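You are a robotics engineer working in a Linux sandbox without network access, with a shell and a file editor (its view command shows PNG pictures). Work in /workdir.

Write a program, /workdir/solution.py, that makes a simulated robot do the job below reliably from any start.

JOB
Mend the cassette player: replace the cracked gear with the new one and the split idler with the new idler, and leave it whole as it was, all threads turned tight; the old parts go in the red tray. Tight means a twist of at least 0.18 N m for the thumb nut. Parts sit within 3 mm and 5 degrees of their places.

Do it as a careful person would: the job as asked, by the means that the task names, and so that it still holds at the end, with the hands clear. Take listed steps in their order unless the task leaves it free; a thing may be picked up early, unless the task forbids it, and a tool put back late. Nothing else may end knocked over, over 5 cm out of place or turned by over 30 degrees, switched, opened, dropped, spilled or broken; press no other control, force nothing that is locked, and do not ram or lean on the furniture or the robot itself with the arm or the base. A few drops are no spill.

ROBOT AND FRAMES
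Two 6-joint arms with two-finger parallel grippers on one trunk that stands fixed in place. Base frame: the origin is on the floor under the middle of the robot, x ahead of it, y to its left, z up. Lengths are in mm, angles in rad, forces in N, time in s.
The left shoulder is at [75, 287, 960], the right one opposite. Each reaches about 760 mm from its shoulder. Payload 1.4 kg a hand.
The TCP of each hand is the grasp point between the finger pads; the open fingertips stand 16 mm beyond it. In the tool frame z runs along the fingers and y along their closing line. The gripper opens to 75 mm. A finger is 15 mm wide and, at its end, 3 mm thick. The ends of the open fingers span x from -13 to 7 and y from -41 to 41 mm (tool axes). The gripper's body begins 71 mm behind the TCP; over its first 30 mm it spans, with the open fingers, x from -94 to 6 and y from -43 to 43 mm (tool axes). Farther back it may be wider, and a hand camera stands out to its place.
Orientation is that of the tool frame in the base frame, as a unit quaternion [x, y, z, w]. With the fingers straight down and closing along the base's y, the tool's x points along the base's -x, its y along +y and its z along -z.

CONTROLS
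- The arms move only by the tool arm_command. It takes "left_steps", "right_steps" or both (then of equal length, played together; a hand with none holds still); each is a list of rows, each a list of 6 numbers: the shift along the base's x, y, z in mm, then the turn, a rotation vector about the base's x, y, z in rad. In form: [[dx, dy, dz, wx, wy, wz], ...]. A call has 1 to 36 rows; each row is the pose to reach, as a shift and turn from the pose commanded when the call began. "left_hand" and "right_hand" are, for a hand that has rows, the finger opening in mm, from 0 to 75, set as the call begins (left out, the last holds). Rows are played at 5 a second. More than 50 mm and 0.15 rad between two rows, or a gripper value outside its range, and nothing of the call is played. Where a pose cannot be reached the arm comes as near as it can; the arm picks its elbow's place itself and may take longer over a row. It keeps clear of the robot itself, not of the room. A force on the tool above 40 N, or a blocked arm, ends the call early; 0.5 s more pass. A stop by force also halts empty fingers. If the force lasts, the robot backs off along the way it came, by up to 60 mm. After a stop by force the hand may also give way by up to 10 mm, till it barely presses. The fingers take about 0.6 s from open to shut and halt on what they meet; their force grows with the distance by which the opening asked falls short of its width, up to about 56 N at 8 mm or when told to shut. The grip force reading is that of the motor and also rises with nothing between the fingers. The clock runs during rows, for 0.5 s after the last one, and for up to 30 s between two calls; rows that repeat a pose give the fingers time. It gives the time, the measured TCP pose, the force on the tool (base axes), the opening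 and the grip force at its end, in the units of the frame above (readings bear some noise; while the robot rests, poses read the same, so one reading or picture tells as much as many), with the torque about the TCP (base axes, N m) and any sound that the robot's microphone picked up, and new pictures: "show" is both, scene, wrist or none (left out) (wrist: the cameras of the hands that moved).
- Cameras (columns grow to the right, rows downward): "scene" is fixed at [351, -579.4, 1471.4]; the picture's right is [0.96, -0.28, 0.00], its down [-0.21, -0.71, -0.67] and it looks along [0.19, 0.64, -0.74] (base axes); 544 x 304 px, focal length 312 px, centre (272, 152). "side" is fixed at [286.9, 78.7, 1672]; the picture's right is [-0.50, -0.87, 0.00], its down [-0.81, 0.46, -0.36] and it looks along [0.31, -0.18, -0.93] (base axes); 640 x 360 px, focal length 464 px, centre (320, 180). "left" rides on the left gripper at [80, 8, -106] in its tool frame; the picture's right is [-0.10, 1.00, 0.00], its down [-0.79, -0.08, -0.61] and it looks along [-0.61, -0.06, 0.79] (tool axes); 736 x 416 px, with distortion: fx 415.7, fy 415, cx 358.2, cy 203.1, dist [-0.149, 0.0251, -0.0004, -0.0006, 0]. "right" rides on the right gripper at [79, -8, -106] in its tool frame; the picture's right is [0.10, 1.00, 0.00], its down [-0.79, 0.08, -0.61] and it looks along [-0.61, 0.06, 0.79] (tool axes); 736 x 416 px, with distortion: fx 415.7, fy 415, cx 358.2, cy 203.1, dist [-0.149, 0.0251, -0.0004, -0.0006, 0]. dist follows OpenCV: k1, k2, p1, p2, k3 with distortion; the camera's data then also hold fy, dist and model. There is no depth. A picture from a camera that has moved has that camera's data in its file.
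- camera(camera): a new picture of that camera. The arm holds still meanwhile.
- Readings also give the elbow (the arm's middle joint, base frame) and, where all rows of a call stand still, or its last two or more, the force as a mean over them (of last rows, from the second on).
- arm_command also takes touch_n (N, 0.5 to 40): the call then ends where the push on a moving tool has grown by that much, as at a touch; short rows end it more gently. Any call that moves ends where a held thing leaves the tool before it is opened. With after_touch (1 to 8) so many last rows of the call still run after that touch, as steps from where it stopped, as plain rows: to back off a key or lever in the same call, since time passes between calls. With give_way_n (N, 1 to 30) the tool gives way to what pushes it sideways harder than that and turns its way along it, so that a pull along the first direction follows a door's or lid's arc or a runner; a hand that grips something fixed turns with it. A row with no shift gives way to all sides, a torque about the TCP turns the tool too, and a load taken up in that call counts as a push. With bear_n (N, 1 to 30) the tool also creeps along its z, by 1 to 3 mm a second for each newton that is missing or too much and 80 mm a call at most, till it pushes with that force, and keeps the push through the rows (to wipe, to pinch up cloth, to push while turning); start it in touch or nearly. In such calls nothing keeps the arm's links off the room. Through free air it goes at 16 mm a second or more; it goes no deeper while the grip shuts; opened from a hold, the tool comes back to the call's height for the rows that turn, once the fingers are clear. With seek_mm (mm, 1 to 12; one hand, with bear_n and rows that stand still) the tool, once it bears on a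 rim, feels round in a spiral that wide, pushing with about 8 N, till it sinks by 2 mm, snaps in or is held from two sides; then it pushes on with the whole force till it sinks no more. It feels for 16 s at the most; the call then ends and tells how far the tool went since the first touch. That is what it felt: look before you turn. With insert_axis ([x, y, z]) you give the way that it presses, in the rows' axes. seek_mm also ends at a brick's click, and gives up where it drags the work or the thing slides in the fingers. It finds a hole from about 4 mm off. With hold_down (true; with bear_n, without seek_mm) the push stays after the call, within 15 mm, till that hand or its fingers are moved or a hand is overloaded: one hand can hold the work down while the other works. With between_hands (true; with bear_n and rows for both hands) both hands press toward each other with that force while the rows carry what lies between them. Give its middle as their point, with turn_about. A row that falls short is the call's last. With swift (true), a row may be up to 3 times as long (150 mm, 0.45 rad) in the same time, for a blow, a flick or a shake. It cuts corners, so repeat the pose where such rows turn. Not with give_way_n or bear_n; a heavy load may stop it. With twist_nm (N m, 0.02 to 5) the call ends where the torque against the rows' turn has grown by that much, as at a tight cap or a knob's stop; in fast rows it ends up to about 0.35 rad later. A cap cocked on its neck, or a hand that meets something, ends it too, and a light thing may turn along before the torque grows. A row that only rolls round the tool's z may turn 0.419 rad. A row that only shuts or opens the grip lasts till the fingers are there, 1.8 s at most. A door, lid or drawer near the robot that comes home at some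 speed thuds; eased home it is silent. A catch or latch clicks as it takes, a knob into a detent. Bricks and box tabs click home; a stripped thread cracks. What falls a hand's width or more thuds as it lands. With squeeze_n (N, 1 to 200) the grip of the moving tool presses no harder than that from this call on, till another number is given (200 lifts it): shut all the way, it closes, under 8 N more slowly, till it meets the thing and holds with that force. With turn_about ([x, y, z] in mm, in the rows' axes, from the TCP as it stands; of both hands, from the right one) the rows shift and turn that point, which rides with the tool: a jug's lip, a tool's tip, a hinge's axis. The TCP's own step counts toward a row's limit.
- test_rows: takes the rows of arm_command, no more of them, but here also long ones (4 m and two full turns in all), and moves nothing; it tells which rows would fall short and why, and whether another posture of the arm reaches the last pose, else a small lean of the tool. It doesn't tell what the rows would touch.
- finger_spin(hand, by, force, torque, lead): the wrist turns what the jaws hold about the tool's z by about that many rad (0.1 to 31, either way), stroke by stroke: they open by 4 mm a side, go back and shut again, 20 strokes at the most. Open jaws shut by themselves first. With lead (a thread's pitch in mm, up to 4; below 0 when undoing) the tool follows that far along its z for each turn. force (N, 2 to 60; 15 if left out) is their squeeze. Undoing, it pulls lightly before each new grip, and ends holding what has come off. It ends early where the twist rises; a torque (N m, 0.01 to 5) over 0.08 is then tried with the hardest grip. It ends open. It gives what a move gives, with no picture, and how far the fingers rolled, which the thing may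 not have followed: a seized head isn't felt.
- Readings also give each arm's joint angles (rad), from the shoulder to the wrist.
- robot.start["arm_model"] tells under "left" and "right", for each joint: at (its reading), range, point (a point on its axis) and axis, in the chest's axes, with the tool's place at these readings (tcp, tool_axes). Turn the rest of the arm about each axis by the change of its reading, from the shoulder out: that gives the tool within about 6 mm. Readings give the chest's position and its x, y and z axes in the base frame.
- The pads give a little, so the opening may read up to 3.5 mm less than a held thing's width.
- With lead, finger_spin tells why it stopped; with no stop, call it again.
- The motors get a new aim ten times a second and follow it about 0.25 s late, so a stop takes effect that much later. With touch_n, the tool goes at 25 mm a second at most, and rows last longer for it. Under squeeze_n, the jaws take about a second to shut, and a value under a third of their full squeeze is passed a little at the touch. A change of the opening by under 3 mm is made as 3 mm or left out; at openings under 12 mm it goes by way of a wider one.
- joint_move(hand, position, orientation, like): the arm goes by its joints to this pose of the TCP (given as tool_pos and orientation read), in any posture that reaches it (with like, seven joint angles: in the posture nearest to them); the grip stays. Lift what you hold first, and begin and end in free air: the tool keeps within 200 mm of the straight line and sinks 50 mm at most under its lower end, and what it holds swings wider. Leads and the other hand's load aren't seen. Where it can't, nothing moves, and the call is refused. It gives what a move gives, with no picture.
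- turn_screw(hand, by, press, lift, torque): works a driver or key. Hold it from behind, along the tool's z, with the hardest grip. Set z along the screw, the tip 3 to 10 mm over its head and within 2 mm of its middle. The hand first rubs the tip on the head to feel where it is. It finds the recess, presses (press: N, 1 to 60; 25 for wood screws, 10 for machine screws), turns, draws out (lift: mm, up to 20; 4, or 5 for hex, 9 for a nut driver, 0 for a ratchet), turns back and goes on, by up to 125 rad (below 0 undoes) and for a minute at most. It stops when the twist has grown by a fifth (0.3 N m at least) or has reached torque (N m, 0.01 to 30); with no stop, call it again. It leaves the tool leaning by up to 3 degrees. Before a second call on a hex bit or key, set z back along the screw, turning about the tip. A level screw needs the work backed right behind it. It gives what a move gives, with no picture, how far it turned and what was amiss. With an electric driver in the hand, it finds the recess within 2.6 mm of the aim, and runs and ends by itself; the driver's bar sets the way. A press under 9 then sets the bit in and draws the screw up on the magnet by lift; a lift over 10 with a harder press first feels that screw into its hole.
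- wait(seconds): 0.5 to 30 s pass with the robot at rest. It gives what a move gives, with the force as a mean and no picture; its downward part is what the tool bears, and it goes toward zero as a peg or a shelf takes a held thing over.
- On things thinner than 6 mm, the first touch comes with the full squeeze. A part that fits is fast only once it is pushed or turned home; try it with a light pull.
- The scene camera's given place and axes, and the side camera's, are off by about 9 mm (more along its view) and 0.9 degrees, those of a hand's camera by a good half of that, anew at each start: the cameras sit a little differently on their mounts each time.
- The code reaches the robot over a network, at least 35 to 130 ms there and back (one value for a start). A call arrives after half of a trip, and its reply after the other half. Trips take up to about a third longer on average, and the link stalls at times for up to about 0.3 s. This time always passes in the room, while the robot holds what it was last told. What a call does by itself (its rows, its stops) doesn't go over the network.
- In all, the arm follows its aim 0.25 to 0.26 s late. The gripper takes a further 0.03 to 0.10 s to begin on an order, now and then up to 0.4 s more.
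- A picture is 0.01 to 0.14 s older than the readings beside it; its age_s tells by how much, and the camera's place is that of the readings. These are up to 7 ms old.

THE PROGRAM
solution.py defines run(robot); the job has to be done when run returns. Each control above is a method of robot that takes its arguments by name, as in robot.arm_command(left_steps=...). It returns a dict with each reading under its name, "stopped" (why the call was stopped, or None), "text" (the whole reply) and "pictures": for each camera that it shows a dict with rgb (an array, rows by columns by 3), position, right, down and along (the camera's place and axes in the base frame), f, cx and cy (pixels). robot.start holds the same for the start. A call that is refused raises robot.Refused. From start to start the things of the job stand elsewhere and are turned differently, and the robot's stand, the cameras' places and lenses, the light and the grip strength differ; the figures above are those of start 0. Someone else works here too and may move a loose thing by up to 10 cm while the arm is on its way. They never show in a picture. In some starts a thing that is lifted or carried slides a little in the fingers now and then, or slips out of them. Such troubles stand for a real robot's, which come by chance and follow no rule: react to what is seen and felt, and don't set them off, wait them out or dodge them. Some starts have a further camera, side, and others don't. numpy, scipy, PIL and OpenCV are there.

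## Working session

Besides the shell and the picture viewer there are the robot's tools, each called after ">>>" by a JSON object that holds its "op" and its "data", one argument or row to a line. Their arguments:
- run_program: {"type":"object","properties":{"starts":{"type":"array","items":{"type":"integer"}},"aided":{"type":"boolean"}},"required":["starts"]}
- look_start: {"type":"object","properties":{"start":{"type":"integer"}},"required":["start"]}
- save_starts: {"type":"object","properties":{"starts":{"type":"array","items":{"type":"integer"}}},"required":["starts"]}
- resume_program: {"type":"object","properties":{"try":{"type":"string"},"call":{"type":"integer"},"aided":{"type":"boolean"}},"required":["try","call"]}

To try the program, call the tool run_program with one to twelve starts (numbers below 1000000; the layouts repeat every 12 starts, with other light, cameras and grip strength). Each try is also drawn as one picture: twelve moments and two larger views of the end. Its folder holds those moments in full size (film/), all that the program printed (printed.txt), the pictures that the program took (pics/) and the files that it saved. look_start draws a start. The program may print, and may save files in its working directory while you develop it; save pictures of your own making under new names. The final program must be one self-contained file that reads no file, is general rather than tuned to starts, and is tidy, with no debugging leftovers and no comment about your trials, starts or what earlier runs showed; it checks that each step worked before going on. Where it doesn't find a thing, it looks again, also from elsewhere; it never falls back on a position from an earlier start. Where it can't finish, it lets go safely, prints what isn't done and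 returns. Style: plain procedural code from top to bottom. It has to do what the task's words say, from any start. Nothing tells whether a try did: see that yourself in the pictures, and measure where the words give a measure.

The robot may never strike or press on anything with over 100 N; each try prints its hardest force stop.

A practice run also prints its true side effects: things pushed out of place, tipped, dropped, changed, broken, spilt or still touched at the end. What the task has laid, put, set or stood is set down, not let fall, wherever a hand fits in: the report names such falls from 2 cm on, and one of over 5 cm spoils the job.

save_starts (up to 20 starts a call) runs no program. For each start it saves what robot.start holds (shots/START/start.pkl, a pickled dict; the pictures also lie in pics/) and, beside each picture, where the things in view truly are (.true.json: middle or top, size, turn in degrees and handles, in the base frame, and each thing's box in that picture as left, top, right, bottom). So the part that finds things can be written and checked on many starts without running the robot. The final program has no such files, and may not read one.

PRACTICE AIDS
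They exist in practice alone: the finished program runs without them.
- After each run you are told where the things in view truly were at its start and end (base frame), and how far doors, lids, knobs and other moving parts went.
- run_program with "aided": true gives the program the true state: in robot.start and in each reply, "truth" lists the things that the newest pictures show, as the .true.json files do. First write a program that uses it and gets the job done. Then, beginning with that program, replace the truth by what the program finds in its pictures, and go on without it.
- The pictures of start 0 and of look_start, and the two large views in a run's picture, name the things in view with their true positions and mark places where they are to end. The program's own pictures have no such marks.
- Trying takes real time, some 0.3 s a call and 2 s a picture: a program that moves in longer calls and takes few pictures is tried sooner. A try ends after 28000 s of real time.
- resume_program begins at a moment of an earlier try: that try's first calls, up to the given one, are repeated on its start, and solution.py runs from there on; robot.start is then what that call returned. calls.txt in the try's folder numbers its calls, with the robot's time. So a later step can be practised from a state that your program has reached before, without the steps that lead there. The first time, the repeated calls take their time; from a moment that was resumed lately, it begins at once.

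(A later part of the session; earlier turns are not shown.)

View /workdir/v/a.png

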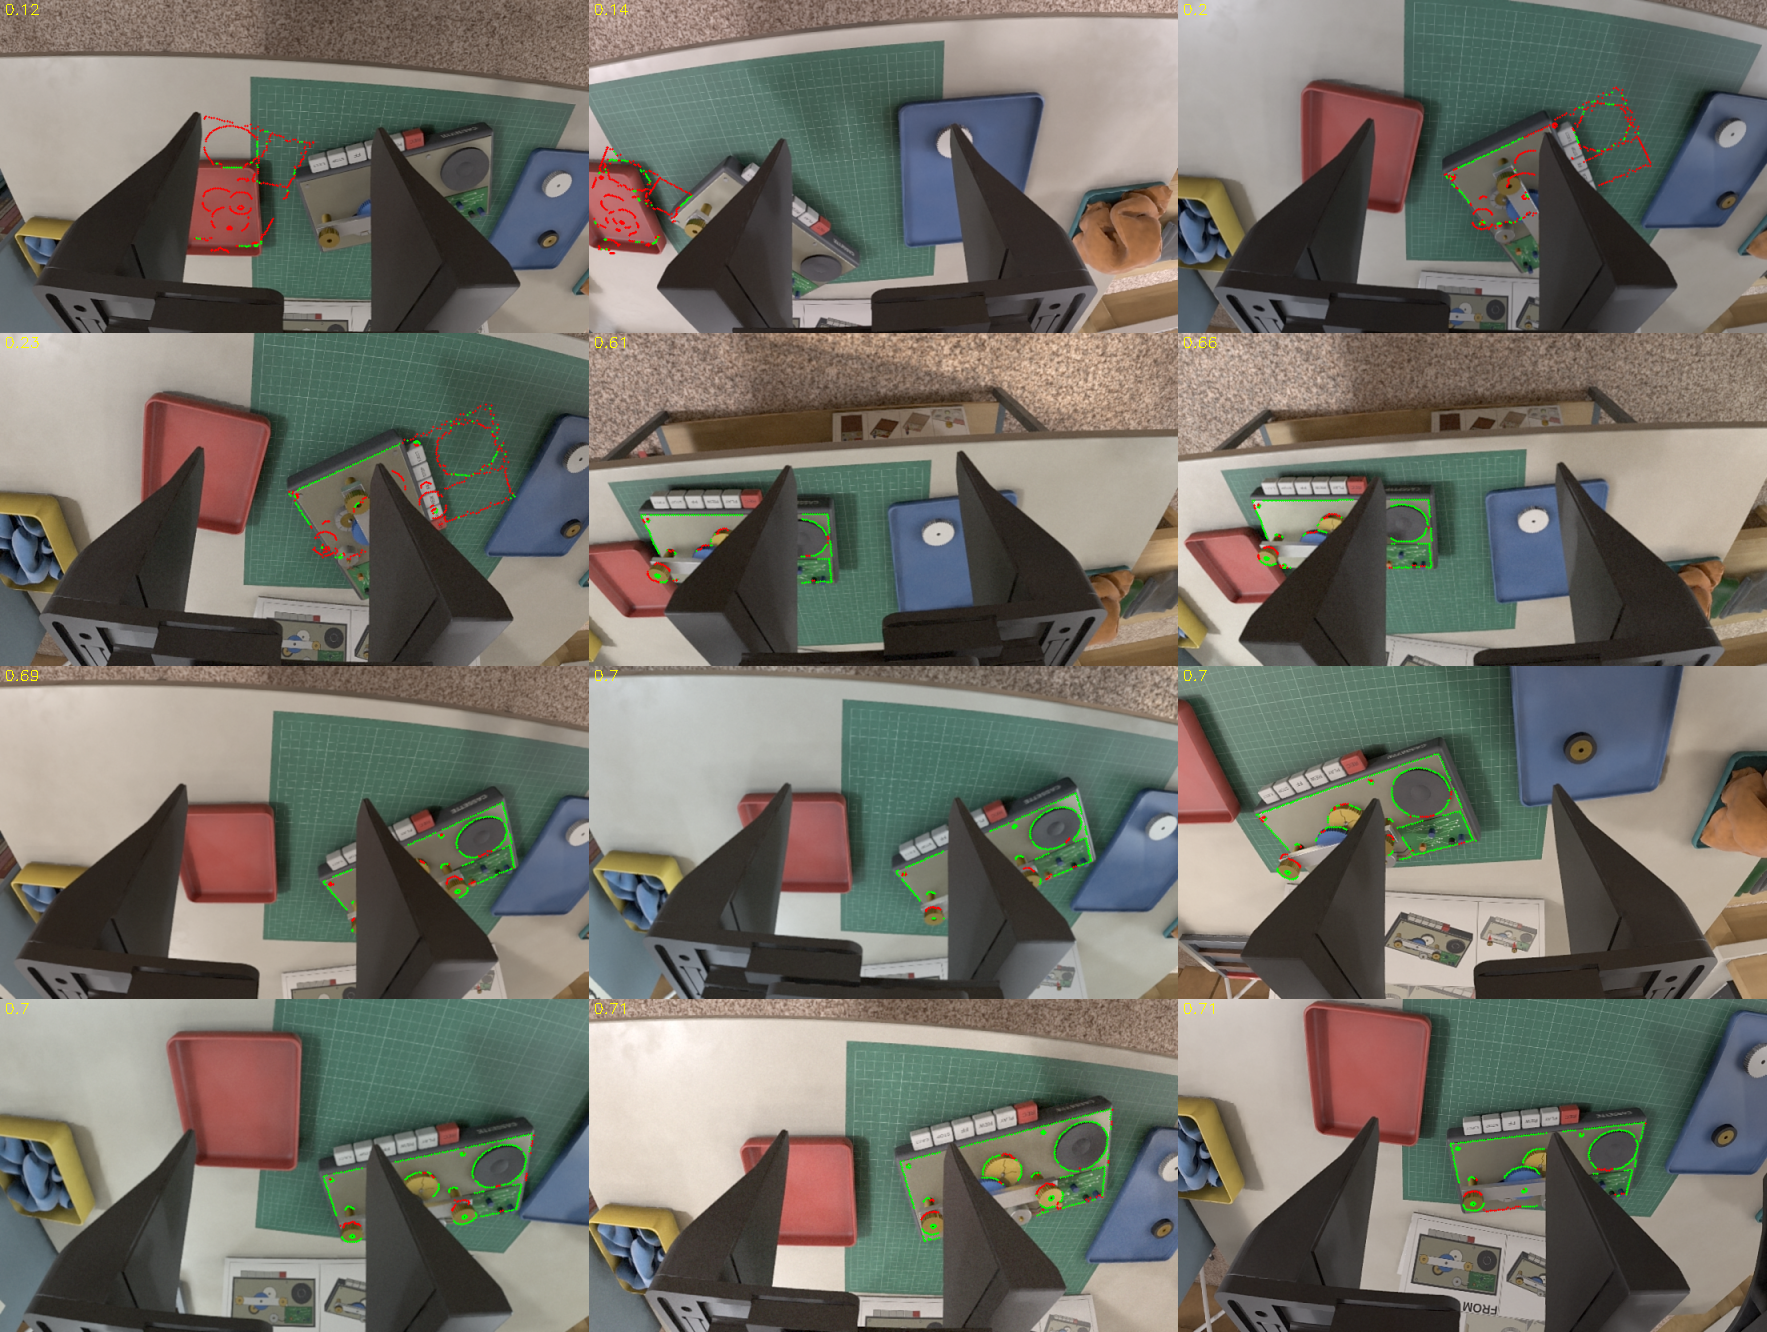

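```bash
cd /workdir && ls -la && cat vis.py && cat kin.py
```

```text
total 148
drwxr-xr-x  7 agent agent  4096 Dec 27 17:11 .
drwxr-xr-x 22 root  root   4096 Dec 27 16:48 ..
-rw-r--r--  1 agent agent  1616 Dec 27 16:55 ba0.pkl
-rw-r--r--  1 agent agent  3603 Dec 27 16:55 ba0.py
-rw-r--r--  1 agent agent  1239 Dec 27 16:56 explore_head.py
-rw-r--r--  1 agent agent  1315 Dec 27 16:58 fing.py
-rw-r--r--  1 agent agent  2698 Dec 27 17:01 fing2.py
-rw-r--r--  1 agent agent  1122 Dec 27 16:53 kin.py
-rw-r--r--  1 agent agent  2287 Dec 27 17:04 km.py
-rw-r--r--  1 agent agent   798 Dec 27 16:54 mont.py
drwxr-xr-x  2 agent agent  4096 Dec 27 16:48 pics
-rw-r--r--  1 agent agent  8232 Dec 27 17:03 pm.pkl
-rw-r--r--  1 agent agent  3920 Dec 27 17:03 pm.py
drwxr-xr-x  6 agent agent  4096 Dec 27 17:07 runs
drwxr-xr-x 34 agent agent  4096 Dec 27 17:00 shots
-rw-r--r--  1 agent agent  2599 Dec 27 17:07 solution.py
-rw-r--r--  1 agent agent 21701 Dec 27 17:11 spot.pkl
drwxr-xr-x  3 agent agent  4096 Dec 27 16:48 start0
-rw-r--r--  1 agent agent  1354 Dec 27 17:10 t_spot.py
-rw-r--r--  1 agent agent   430 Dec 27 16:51 tmp1.py
-rw-r--r--  1 agent agent   882 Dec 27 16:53 tmp2.py
-rw-r--r--  1 agent agent   741 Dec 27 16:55 tmp3.py
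-rw-r--r--  1 agent agent   550 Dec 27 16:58 tmp4.py
-rw-r--r--  1 agent agent   913 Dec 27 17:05 tmp5.py
-rw-r--r--  1 agent agent   714 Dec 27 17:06 tmp6.py
drwxr-xr-x  2 agent agent  4096 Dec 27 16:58 v
-rw-r--r--  1 agent agent 10014 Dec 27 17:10 vis.py
-rw-r--r--  1 agent agent   754 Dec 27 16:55 zoom.py
import cv2
import numpy as np
from scipy.ndimage import gaussian_filter1d
from scipy.spatial.transform import Rotation as Rot

def frame(p=(0, 0, 0), turn=(0, 0, 0)):
    T = np.eye(4)
    T[:3, :3] = Rot.from_rotvec(turn).as_matrix()
    T[:3, 3] = p
    return T
def twist(T):
    return np.r_[T[:3, 3], Rot.from_matrix(T[:3, :3]).as_rotvec()]
inv = np.linalg.inv
def put(T, P):
    return np.asarray(P, float) @ T[:3, :3].T + T[:3, 3]
def read_tool(r, h):
    return frame(r[h + '_tool_pos'], Rot.from_quat(r[h + '_orientation']).as_rotvec())
def read_cam(p):
    return frame(p['position'], Rot.from_matrix(np.array([p['right'], p['down'], p['along']]).T).as_rotvec())
def project(pic, P):
    z = np.maximum(P[..., 2], 1.0)
    x, y = P[..., 0] / z, P[..., 1] / z
    k1, k2, p1, p2, k3 = pic.get('dist', np.zeros(5))
    r2 = x * x + y * y
    g = 1 + r2 * (k1 + r2 * (k2 + r2 * k3))
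    u = x * g + 2 * p1 * x * y + p2 * (r2 + 2 * x * x)
    v = y * g + 2 * p2 * x * y + p1 * (r2 + 2 * y * y)
    return np.stack([pic['f'] * u + pic['cx'], pic.get('fy', pic['f']) * v + pic['cy']], -1)
def profiles(img, uv, nrm, reach, span=1.5):
    t = np.arange(-reach, reach + .01, .5)
    tan = nrm[:, ::-1] * [1, -1]
    acc = 0
    ss = np.linspace(-span, span, 5)
    for s in ss:
        m = (uv + s * tan)[:, None] + t[None, :, None] * nrm[:, None]
        acc = acc + cv2.remap(img, m.astype(np.float32), None, cv2.INTER_LINEAR, borderMode=cv2.BORDER_REPLICATE)
    return t, acc / len(ss)

LIGHT, DARK = (.58, .58, .58), (-.58, -.58, -.58)
BRASS, BLUE, GREEN = (.9, .3, -1.2), (-1., -.2, 1.2), (-1., 1.2, -.6)

def drum(x, y, r, z0, z1, tint=None, rim=None, n=None):
    a = np.linspace(0, 2 * np.pi, n or int(10 + 2.5 * r), endpoint=False)
    out = np.c_[np.cos(a), np.sin(a)]
    return dict(xy=[x, y] + r * out, out=out, z0=z0, z1=z1, tint=tint, rim=rim)

def slab(x0, x1, y0, y1, z0, z1, tint=None, rim=None, n=None):
    c = np.array([[x0, y0], [x1, y0], [x1, y1], [x0, y1], [x0, y0]], float)
    xy, out = [], []
    for k, (a, b) in enumerate(zip(c, c[1:])):
        L = np.linalg.norm(b - a)
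        m = n[k % 2] if n else int(2 + L / 3)
        xy.append(np.linspace(a + (b - a) / L, b - (b - a) / L, m))
        out.append(np.tile((b - a)[::-1] * [1, -1] / L, (m, 1)))
    return dict(xy=np.vstack(xy), out=np.vstack(out), z0=z0, z1=z1, tint=tint, rim=rim)

def at_height(xy, z):
    return np.c_[xy, np.broadcast_to(z, len(xy))]

def paint(img, uv, value, margin=7):
    hull = cv2.convexHull(np.clip(uv, -3000, 3000).astype(np.int32))
    cv2.fillConvexPoly(img, hull, value)
    cv2.polylines(img, [hull], True, value, margin)

def outline(pic, T, s):
    return project(pic, put(T, np.vstack([at_height(s['xy'], s['z0']), at_height(s['xy'], s['z1'])])))

def edges(pic, T, solids, hidden, keep=None):
    eye = inv(T)[:3, 3]
    top = np.where(hidden, 1e4, -1e4).astype(np.float32)
    layer = np.full(hidden.shape, -1e4, np.float32)
    for s in sorted(solids, key=lambda s: s['z1']):
        paint(layer, outline(pic, T, s), float(s['z1']))
    top = np.maximum(top, layer)
    rows = []
    for k, s in enumerate(solids):
        near = ((eye[:2] - s['xy']) * s['out']).sum(1) > 0
        n = len(near)
        for tint, z, use, low in ((s['tint'], np.where(near, s['z0'], s['z1']), np.ones(n, bool), near), (s['rim'], s['z1'], near, np.zeros(n, bool))):
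            if tint is not None:
                rows.append(np.c_[at_height(s['xy'], z), -s['out'][:, 1], s['out'][:, 0], np.zeros(n), np.tile(tint, (n, 1)), np.full(n, s['z1']), np.full(n, k), np.arange(n), low][use])
    E = np.vstack(rows)
    uv = project(pic, put(T, E[:, :3]))
    h, w = top.shape
    E, uv = (a[(uv > 4).all(1) & (uv < [w - 5, h - 5]).all(1)] for a in (E, uv))
    return E[top[uv[:, 1].astype(int), uv[:, 0].astype(int)] <= E[:, 9] + .01]

def fit(pic, T0, make_edges, spread, reach=20, span=1.5):
    img = pic['rgb'].astype(np.float32)
    x = np.zeros(6)
    prior = np.diag(1 / np.square(spread))
    while True:
        T = T0 @ frame(x[:3], x[3:])
        E = make_edges(T)
        if len(E) < 8:
            return T, 0.0, prior, None
        uv = project(pic, put(T, E[:, :3]))
        tan = project(pic, put(T, E[:, :3] + .1 * E[:, 3:6])) - uv
        nrm = tan[:, ::-1] * [-1, 1] / np.linalg.norm(tan, axis=1, keepdims=True)
        J = np.stack([((project(pic, put(T0 @ frame((x + d)[:3], (x + d)[3:]), E[:, :3])) - uv) * nrm).sum(1) / 1e-4 for d in np.eye(6) * 1e-4], 1)
        t, prof = profiles(img, uv, nrm, reach + 3, span)
        slope = gaussian_filter1d(prof, 2.0, axis=1, order=1) * 2
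        level = gaussian_filter1d(prof.mean(2), 4.0, axis=1) + 25
        step = -(slope * E[:, None, 6:9]).sum(2) / level
        peak = (step[:, 1:-1] > step[:, :-2]) & (step[:, 1:-1] >= step[:, 2:]) & (step[:, 1:-1] > .012)
        sub = (step[:, :-2] - step[:, 2:]) / np.minimum(2 * (step[:, :-2] - 2 * step[:, 1:-1] + step[:, 2:]), -1e-9)
        where = t[1:-1] + .5 * np.clip(sub, -1, 1)
        mass = peak * np.minimum(step[:, 1:-1] / .06, 1) ** 2
        d = np.zeros(6)
        for sigma in np.geomspace(reach / 2, max(reach / 6, .6), 8):
            like = mass * np.exp(-.5 * ((where - (J @ d)[:, None]) / sigma) ** 2)
            total = like.sum(1)
            aim = (like * where).sum(1) / (total + 1e-9)
            w = total / (total + .15)
            H = J.T @ (J * w[:, None]) / sigma ** 2 / 4
            d = np.linalg.solve(H + prior, J.T @ (w * aim) / sigma ** 2 / 4 - prior @ x)
        x = x + d
        if reach <= 3:
            return T0 @ frame(x[:3], x[3:]), float(np.mean(w)), H, (E, uv + nrm * aim[:, None], nrm, w)
        reach = max(3, reach / 2)

def show(pic, dbg, scale=2, gamma=.7):
    im = (255 * (pic['rgb'][:, :, ::-1] / 255.) ** gamma).astype(np.uint8)
    im = cv2.resize(im, None, fx=scale, fy=scale, interpolation=cv2.INTER_CUBIC)
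    for d in dbg:
        if d is None: continue
        for uv, w in zip(d[1], d[3]):
            cv2.circle(im, tuple(((uv + .5) * scale).astype(int)), 1, (0, 255, 0) if w > .4 else (0, 0, 255), -1)
    return im

FINGER = np.array([[-31.5, .6, -18.4], [-5.2, -.05, 14.6], [5.6, .35, 16], [6.75, 2.6, 15.2], [6.8, 7.4, -12], [6.9, 12.6, -24.9]])
def finger_edges(opening):
    rows = []
    for side in (1, -1):
        V = (FINGER + [0, opening / 2, 0]) * [1, side, 1]
        for a, b, n in zip(V, V[1:], (14, 5, 3, 12, 8)):
            rows.append(np.c_[a + np.linspace(.12, .88, n)[:, None] * (b - a), np.tile((a - b) * side / np.linalg.norm(b - a), (n, 1)), np.tile(DARK, (n, 1))])
    return np.vstack(rows)
def finger_mask(pic, mount, opening):
    mask = np.zeros(pic['rgb'].shape[:2], np.uint8)
    for side in (1, -1):
        for V in (FINGER[:5], np.array([FINGER[0], FINGER[4], [7, 0, -12], [7, 28, -58], [7, 30, -72], [-70, 0, -72], [7, 0, -72]])):
            paint(mask, project(pic, put(inv(mount), (V + [0, opening / 2, 0]) * [1, side, 1])), 1)
    paint(mask, project(pic, put(inv(mount), [[7, y, z] for y in np.linspace(-70, 70, 9) for z in (-59, -90)])), 1)
    return mask > 0

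def top_view(pic, cam, centre, half, grain, hidden=None, yaw=0.0):
    gx, gy = np.meshgrid(*(np.arange(-h, h + .01, grain) for h in half))
    P = put(frame(centre, [0, 0, yaw]), np.stack([gx, gy, 0 * gx], -1))
    C = put(inv(cam), P)
    uv = project(pic, C).astype(np.float32)
    clear = np.ones(pic['rgb'].shape[:2], np.uint8) if hidden is None else (~hidden).astype(np.uint8)
    seen = (cv2.remap(clear, uv, None, cv2.INTER_NEAREST) > 0) & (C[..., 2] > 20)
    blur = max(.3, .4 * grain * pic['f'] / np.linalg.norm(cam[:3, 3] - centre))
    rgb = cv2.remap(cv2.GaussianBlur(pic['rgb'].astype(np.float32), (0, 0), blur), uv, None, cv2.INTER_LINEAR, borderMode=cv2.BORDER_REPLICATE)
    return rgb, seen, P

def hues(rgb):
    r, g, b = np.moveaxis(np.asarray(rgb, np.float32), -1, 0)
    total = r + g + b + 30
    return np.stack([(r - g) / total, (b - (r + g) / 2) / total, .15 * np.log(total)], -1)

def player_sketch(grain):
    x, y = np.meshgrid(np.arange(-174, 105, grain), np.arange(-99, 85, grain))
    img = np.tile(np.float32([50, 100, 80]), x.shape + (1,))
    for x0, x1, y0, y1, colour in ((-160, 90, -70, 70, (55, 55, 60)), (-154, 84, -63, 63, (130, 127, 108)), (-151, -71, 12, 60, (45, 105, 55)), (-72, -49, -88, -70, (170, 60, 60)), (-47, 70, -88, -70, (180, 180, 180))):
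        img[(x > x0) & (x < x1) & (y > y0) & (y < y1)] = colour
    img[np.hypot(x + 119, y + 26) < 31] = 60, 60, 65
    return cv2.GaussianBlur(hues(img), (0, 0), 1.0), np.array([x[0, 0], y[0, 0]])

def spot_player(pic, cam, centre, hidden=None):
    grain = 4.0
    rgb, seen, P = top_view(pic, cam, centre, (440, 440), grain, hidden)
    view = hues(rgb)
    view[~seen] = view[seen].mean(0) if seen.any() else 0
    sketch, corner = player_sketch(grain)
    mid = (view.shape[0] - 1) / 2
    best = (-1, None)
    for deg in range(0, 360, 4):
        A = cv2.getRotationMatrix2D((mid, mid), deg, 1)
        score = cv2.matchTemplate(cv2.warpAffine(view, A, view.shape[:2], borderMode=cv2.BORDER_REPLICATE), sketch, cv2.TM_CCOEFF_NORMED)
        _, top, _, at = cv2.minMaxLoc(score)
        if top > best[0]:
            best = (top, frame(centre, [0, 0, np.radians(deg)]) @ frame([*((np.array(at) - mid) * grain - corner), -32]))
    return best

PLATE = 32.0
STEEL = (-.4, .2, 1.2)
DECK = [slab(-153.9, 83.7, -63.5, 63.4, 31.9, 31.9, LIGHT), drum(-118.8, -26, 30.9, 31.9, 36.1, DARK), slab(-150.8, -70.9, 12.1, 60, 31.9, 32.8, GREEN), drum(-39, 46.8, 13.6, 32, 46)]
DECK += [drum(x, y, 2.3, 31.9, 33.2, STEEL) for x, y in ((76.2, -57), (-75.2, -56.9), (76, 57.8))]
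DECK += [drum(x, 0, 5.8, 31.9, 53, BRASS) for x in (-65, 65)]
WORKS = [drum(x, 0, 12.6, 61, 75, BRASS) for x in (-65, 65)] + [drum(x, 0, 3.05, 75.02, 75.02, DARK) for x in (-65, 65)] + [drum(-24.1, -22, 20.8, 33, 42, BRASS), drum(0, 0, 25, 44, 51.4, BLUE), slab(-78, 78, -11, 11, 53, 61), drum(0, 0, 3.1, 61.02, 61.02, DARK), drum(20.5, 20.2, 17.5, 33, 42)]
import numpy as np
from scipy.spatial.transform import Rotation as Rot
J=[0,1,3,4,5,6]
def rotm(a,t):
    K=np.array([[0,-a[2],a[1]],[a[2],0,-a[0]],[-a[1],a[0],0]])
    return np.eye(3)+np.sin(t)*K+(1-np.cos(t))*K@K
def fk(m,q,jac=False):
    R=np.eye(3);p=np.zeros(3);ax=[];pt=[]
    for j in J:
        a=np.array(m['axis'][j]);a=a/np.linalg.norm(a);c=np.array(m['point'][j])
        ax.append(R@a);pt.append(R@c+p)
        Q=rotm(a,q[j]-m['at'][j]);p=p+R@(c-Q@c);R=R@Q
    t=R@np.array(m['tcp'])+p;T=R@np.array(m['tool_axes']).T
    if jac:
        Jm=np.array([np.r_[np.cross(a,t-c),a] for a,c in zip(ax,pt)]).T
        return t+[0,0,960],T,Jm
    return t+[0,0,960],T
def ik(m,p,R,q=None):
    q=np.array(m['at'] if q is None else q,float);rg=np.array(m['range'])
    for i in range(60):
        t,T,Jm=fk(m,q,True)
        e=np.r_[p-t,200*Rot.from_matrix(R@T.T).as_rotvec()];Jm[3:]*=200
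        if np.linalg.norm(e)<0.02:break
        d=Jm.T@np.linalg.solve(Jm@Jm.T+25*np.eye(6),e)
        d*=min(1,0.4/np.abs(d).max())
        q[J]+=d;q=np.clip(q,rg[:,0],rg[:,1]);q[3]=max(q[3],0.25)
    return q,np.linalg.norm(e)
```

```bash
cd /workdir && cat solution.py && cat explore_head.py && cat km.py && cat mont.py zoom.py && ls runs shots/0 shots/0/pics v | head -100
```

```text
import numpy as np, pickle, time
from scipy.spatial.transform import Rotation as Rot
np.set_printoptions(precision=1,suppress=True,linewidth=170)
def down(yaw, pitch=0.0):
    return Rot.from_euler('z', yaw) * Rot.from_euler('y', -pitch) * Rot.from_quat([0, 1, 0, 0])
def run(robot):
    S = {'r': robot.start}
    def err(p, R):
        r = S['r']
        return np.r_[p - np.array(r['right_tool_pos']), (R * Rot.from_quat(r['right_orientation']).inv()).as_rotvec()]
    def rows(rs):
        S['r'] = robot.arm_command(right_steps=[list(x) for x in rs])
    def line(d):
        n = int(max(1, np.ceil(np.linalg.norm(d[:3]) / 30), np.ceil(np.linalg.norm(d[3:]) / 0.12)))
        rows([d * (i + 1) / n for i in range(n)])
    rng = np.random.default_rng(1)
    R = down(0.0)
    P = np.array([490, -330, 820.])
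    line(err(P + [-40, 0, 40], R))
    def dither(d, amp, n):
        out = []
        for i in range(n):
            a = amp * (1 - i / n) * (-1) ** i
            out.append(d + a * np.array([0.6, 0.6, 1, 0.004, 0, 0.002]))
        return out + [d]
    for name in ('g1', 'g.6', 'g1hold', 'dither', 'g.35'):
        res = []
        for k in range(6):
            p = P + rng.uniform(-15, 15, 3)
            line(err(p, R)); tr = []
            for it in range(7):
                e = err(p, R); tr.append([np.hypot(*e[:2]), abs(e[2]), np.degrees(np.linalg.norm(e[3:]))])
                if name == 'g1': rows([e])
                if name == 'g.6': rows([e * .6])
                if name == 'g.35': rows([e * .35])
                if name == 'g1hold': rows([e * .8] * 4)
                if name == 'dither': rows(dither(e * .8, 4, 6))
            res.append(tr)
        res = np.array(res)
        print(name, 'xy', np.round(np.sqrt((res[:, :, 0] ** 2).mean(0)), 2).tolist(), 'z', np.sqrt((res[:, :, 1] ** 2).mean(0)), 'deg', np.round(np.sqrt((res[:, :, 2] ** 2).mean(0)), 2).tolist(), S['r']['t'])
    for step, g in ((1.0, .6), (2, .6), (1.0, 1), (0.5, .5)):
        res = []
        for k in range(3):
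            p = P + rng.uniform(-15, 15, 3)
            line(err(p + [0, 0, 10], R)); line(err(p, R)); tr = []
            for it in range(12):
                e = err(p, R) * g; e[2] = -step; rows([e]); e = err(p, R); tr.append(e[:3])
            tr = np.array(tr); print('descent', step, g, 'x', tr[:, 0], 'y', tr[:, 1], 'dz', -np.diff(tr[:, 2]))
    for k in range(3):
        line(np.array([20, 10, -10, 0, 0, 0.]) * (-1) ** k)
        for it in range(4):
            print(S['r']['right_tool_pos'], S['r']['right_joint angles'], S['r']['t']); S['r'] = robot.wait(seconds=0.7)
import numpy as np, pickle, cv2, time
from scipy.spatial.transform import Rotation as Rot

def down(yaw, pitch=0.0):
    return Rot.from_euler('z', yaw) * Rot.from_euler('y', -pitch) * Rot.from_quat([0, 1, 0, 0])

def run(robot):
    log = []
    cmd = {h: (np.array(robot.start[h + '_tool_pos']), Rot.from_quat(robot.start[h + '_orientation'])) for h in ('left', 'right')}
    def move(h, p, R, **kw):
        p0, R0 = cmd[h]
        d = np.array(p) - p0
        w = (R * R0.inv()).as_rotvec()
        n = int(max(1, np.ceil(np.linalg.norm(d) / 30), np.ceil(np.linalg.norm(w) / 0.12)))
        rows = [list(np.r_[d, w] * (i + 1) / n) for i in range(n)]
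        rows += [rows[-1]] * 2
        r = robot.arm_command(**{h + '_steps': rows}, **kw)
        cmd[h] = (np.array(p, float), R)
        if 'out of reach' in r['text']:
            print('SHORT')
            cmd[h] = (np.array(r[h + '_tool_pos']), Rot.from_quat(r[h + '_orientation']))
        e = (Rot.from_quat(r[h + '_orientation']) * R.inv()).as_rotvec()
        print(len(log), h, 'cmd', np.round(p, 1), 'err', np.round(np.array(r[h + '_tool_pos']) - p, 1), np.round(np.degrees(e), 2), 'F', r[h + '_contact_force'], r['stopped'], r['t'])
        log.append(r)
        return r
import pickle,numpy as np
from vis import *
from kin import *
from scipy.optimize import least_squares
np.set_printoptions(precision=2,suppress=True,linewidth=170)
st,log=pickle.load(open('runs/004_start10/log.pkl','rb'))
par,poses,M,qual=pickle.load(open('pm.pkl','rb'))
h='right';m=st['arm_model'][h]
W=frame([467.6,-131,740],[0,0,np.radians(-93.9)])
M0=frame([79.36,-7.86,-106.44],[-.5334,-.4835,1.4152])
V=sorted(poses)
def FK(q):
    p,R=fk(m,q);T=np.eye(4);T[:3,:3]=R;T[:3,3]=p;return T
Q={i:np.array(log[i][h+'_joint angles']) for i in V}
prev={i:np.array(log[i-1][h+'_joint angles']) for i in V}
def grav(q):
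    p,R,Jm=fk(m,q,True)
    a1=q[1];a2=q[1]+q[3]-0.24
    com=p+R@np.array([-40,0,-130.]);out=np.zeros(6)
    # lever of hand com
    Jc=Jm[:3]+np.cross(Jm[3:].T,com-p).T
    out=-Jc[2]/300
    out[1]+=(np.sin(a1)*264*1.5+np.sin(a2)*120)/300; out[2]+=np.sin(a2)*120/300
    return out
G={i:grav(Q[i]) for i in V}
def run(use):
    def res(x,raw=False):
        r=[]
        for i in V:
            q=Q[i].copy();d=x[:6].copy()
            if 'sag' in use:d+=x[12:18]*G[i]
            if 'back' in use:d+=x[18:24]*np.sign(Q[i]-prev[i])[J]
            if 'gain' in use:d+=x[24:30]*(Q[i]-np.array(m['at']))[J]
            if 'sin' in use:d+=x[36:42]*np.sin(Q[i][J])+x[42:48]*np.cos(Q[i][J])
            q[J]+=d
            T=read_cam(log[i]['pictures'][h])@inv(M0)@inv(FK(Q[i]))@FK(q) if 'x' in use else FK(q)
            if 'base' in use:T=frame(x[30:33],x[33:36]*[1,1,0])@T
            Ttrue=W@inv(poses[i])@inv(M@frame(x[6:9],x[9:12]))
            e=np.r_[Ttrue[:3,3]-T[:3,3],np.degrees(Rot.from_matrix(Ttrue[:3,:3]@T[:3,:3].T).as_rotvec())*4];r.append(e)
        if raw:return np.array(r)/[1,1,1,4,4,4]
        return np.r_[np.ravel(r),x*.01,x[6:9]/5,x[9:12]/.02]
    s=least_squares(res,np.zeros(48));e=res(s.x,True)
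    print(use,'sd',e.std(0));x=s.x
    print('  off',np.degrees(x[:6]),'mount',x[6:9],np.degrees(x[9:12]),'sag',np.degrees(x[12:18]),'back',np.degrees(x[18:24]),'gain',x[24:30]*100,'base',x[30:33],np.degrees(x[33:36]))
    return e
for u in (['x'],['x','base'],['x','sag'],['x','sag','base'],['x','sag','back','base'],['x','sag','gain','base'],['x','sag','sin','base'],['x','sag','gain','back','base']):e=run(u)
for i,r in zip(V,e):print(i,r,Q[i][J])
import sys,cv2,numpy as np
def mont(ims,out,cols=2,scale=1.0,labels=None):
    H=max(i.shape[0] for i in ims);W=max(i.shape[1] for i in ims)
    o=[]
    for k,i in enumerate(ims):
        c=np.zeros((H,W,3),np.uint8);c[:i.shape[0],:i.shape[1]]=i
        if scale!=1:c=cv2.resize(c,None,fx=scale,fy=scale,interpolation=cv2.INTER_CUBIC if scale>1 else cv2.INTER_AREA)
        if labels: cv2.putText(c,str(labels[k]),(4,14),0,0.5,(0,255,255),1)
        o.append(c)
    while len(o)%cols:o.append(np.zeros_like(o[0]))
    cv2.imwrite(out,np.vstack([np.hstack(o[i:i+cols]) for i in range(0,len(o),cols)]))
if __name__=='__main__':
    out,cols,scale=sys.argv[1],int(sys.argv[2]),float(sys.argv[3])
    fs=sys.argv[4:]
    mont([cv2.imread(f) for f in fs],out,cols,scale,[f.split('/')[-1] for f in fs])
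import sys,cv2,numpy as np
def zoom(im,x0,y0,x1,y1,s,step=20,gamma=1.0):
    c=im[y0:y1,x0:x1]
    if gamma!=1:c=(255*(c/255.)**gamma).astype(np.uint8)
    c=cv2.resize(c,None,fx=s,fy=s,interpolation=cv2.INTER_CUBIC)
    if step:
      for x in range((x0//step+1)*step,x1,step):
        X=int((x-x0+.5)*s);cv2.line(c,(X,0),(X,6),(0,255,255),1);cv2.putText(c,str(x),(X-12,18),0,0.38,(0,255,255),1)
      for y in range((y0//step+1)*step,y1,step):
        Y=int((y-y0+.5)*s);cv2.line(c,(0,Y),(6,Y),(0,255,255),1);cv2.putText(c,str(y),(8,Y+4),0,0.38,(0,255,255),1)
    return c
if __name__=='__main__':
    f,out=sys.argv[1:3];a=list(map(int,sys.argv[3:8]));g=float(sys.argv[8]) if len(sys.argv)>8 else 1
    cv2.imwrite(out,zoom(cv2.imread(f),*a,gamma=g))
runs:
002_start0
003_start10
004_start10
006_start10

shots/0:
pics
start.pkl

shots/0/pics:
000_left.json
000_left.png
000_left.true.json
000_right.json
000_right.png
000_right.true.json
000_scene.json
000_scene.png
000_scene.true.json
000_side.json
000_side.png
000_side.true.json

v:
a.png
b.png
c.png
f1.png
f2.png
f3.png
f4.png
f6.png
f7.png
f8.png
f9.png
r012.png
r015.png
scene_all.png
side_all.png
```

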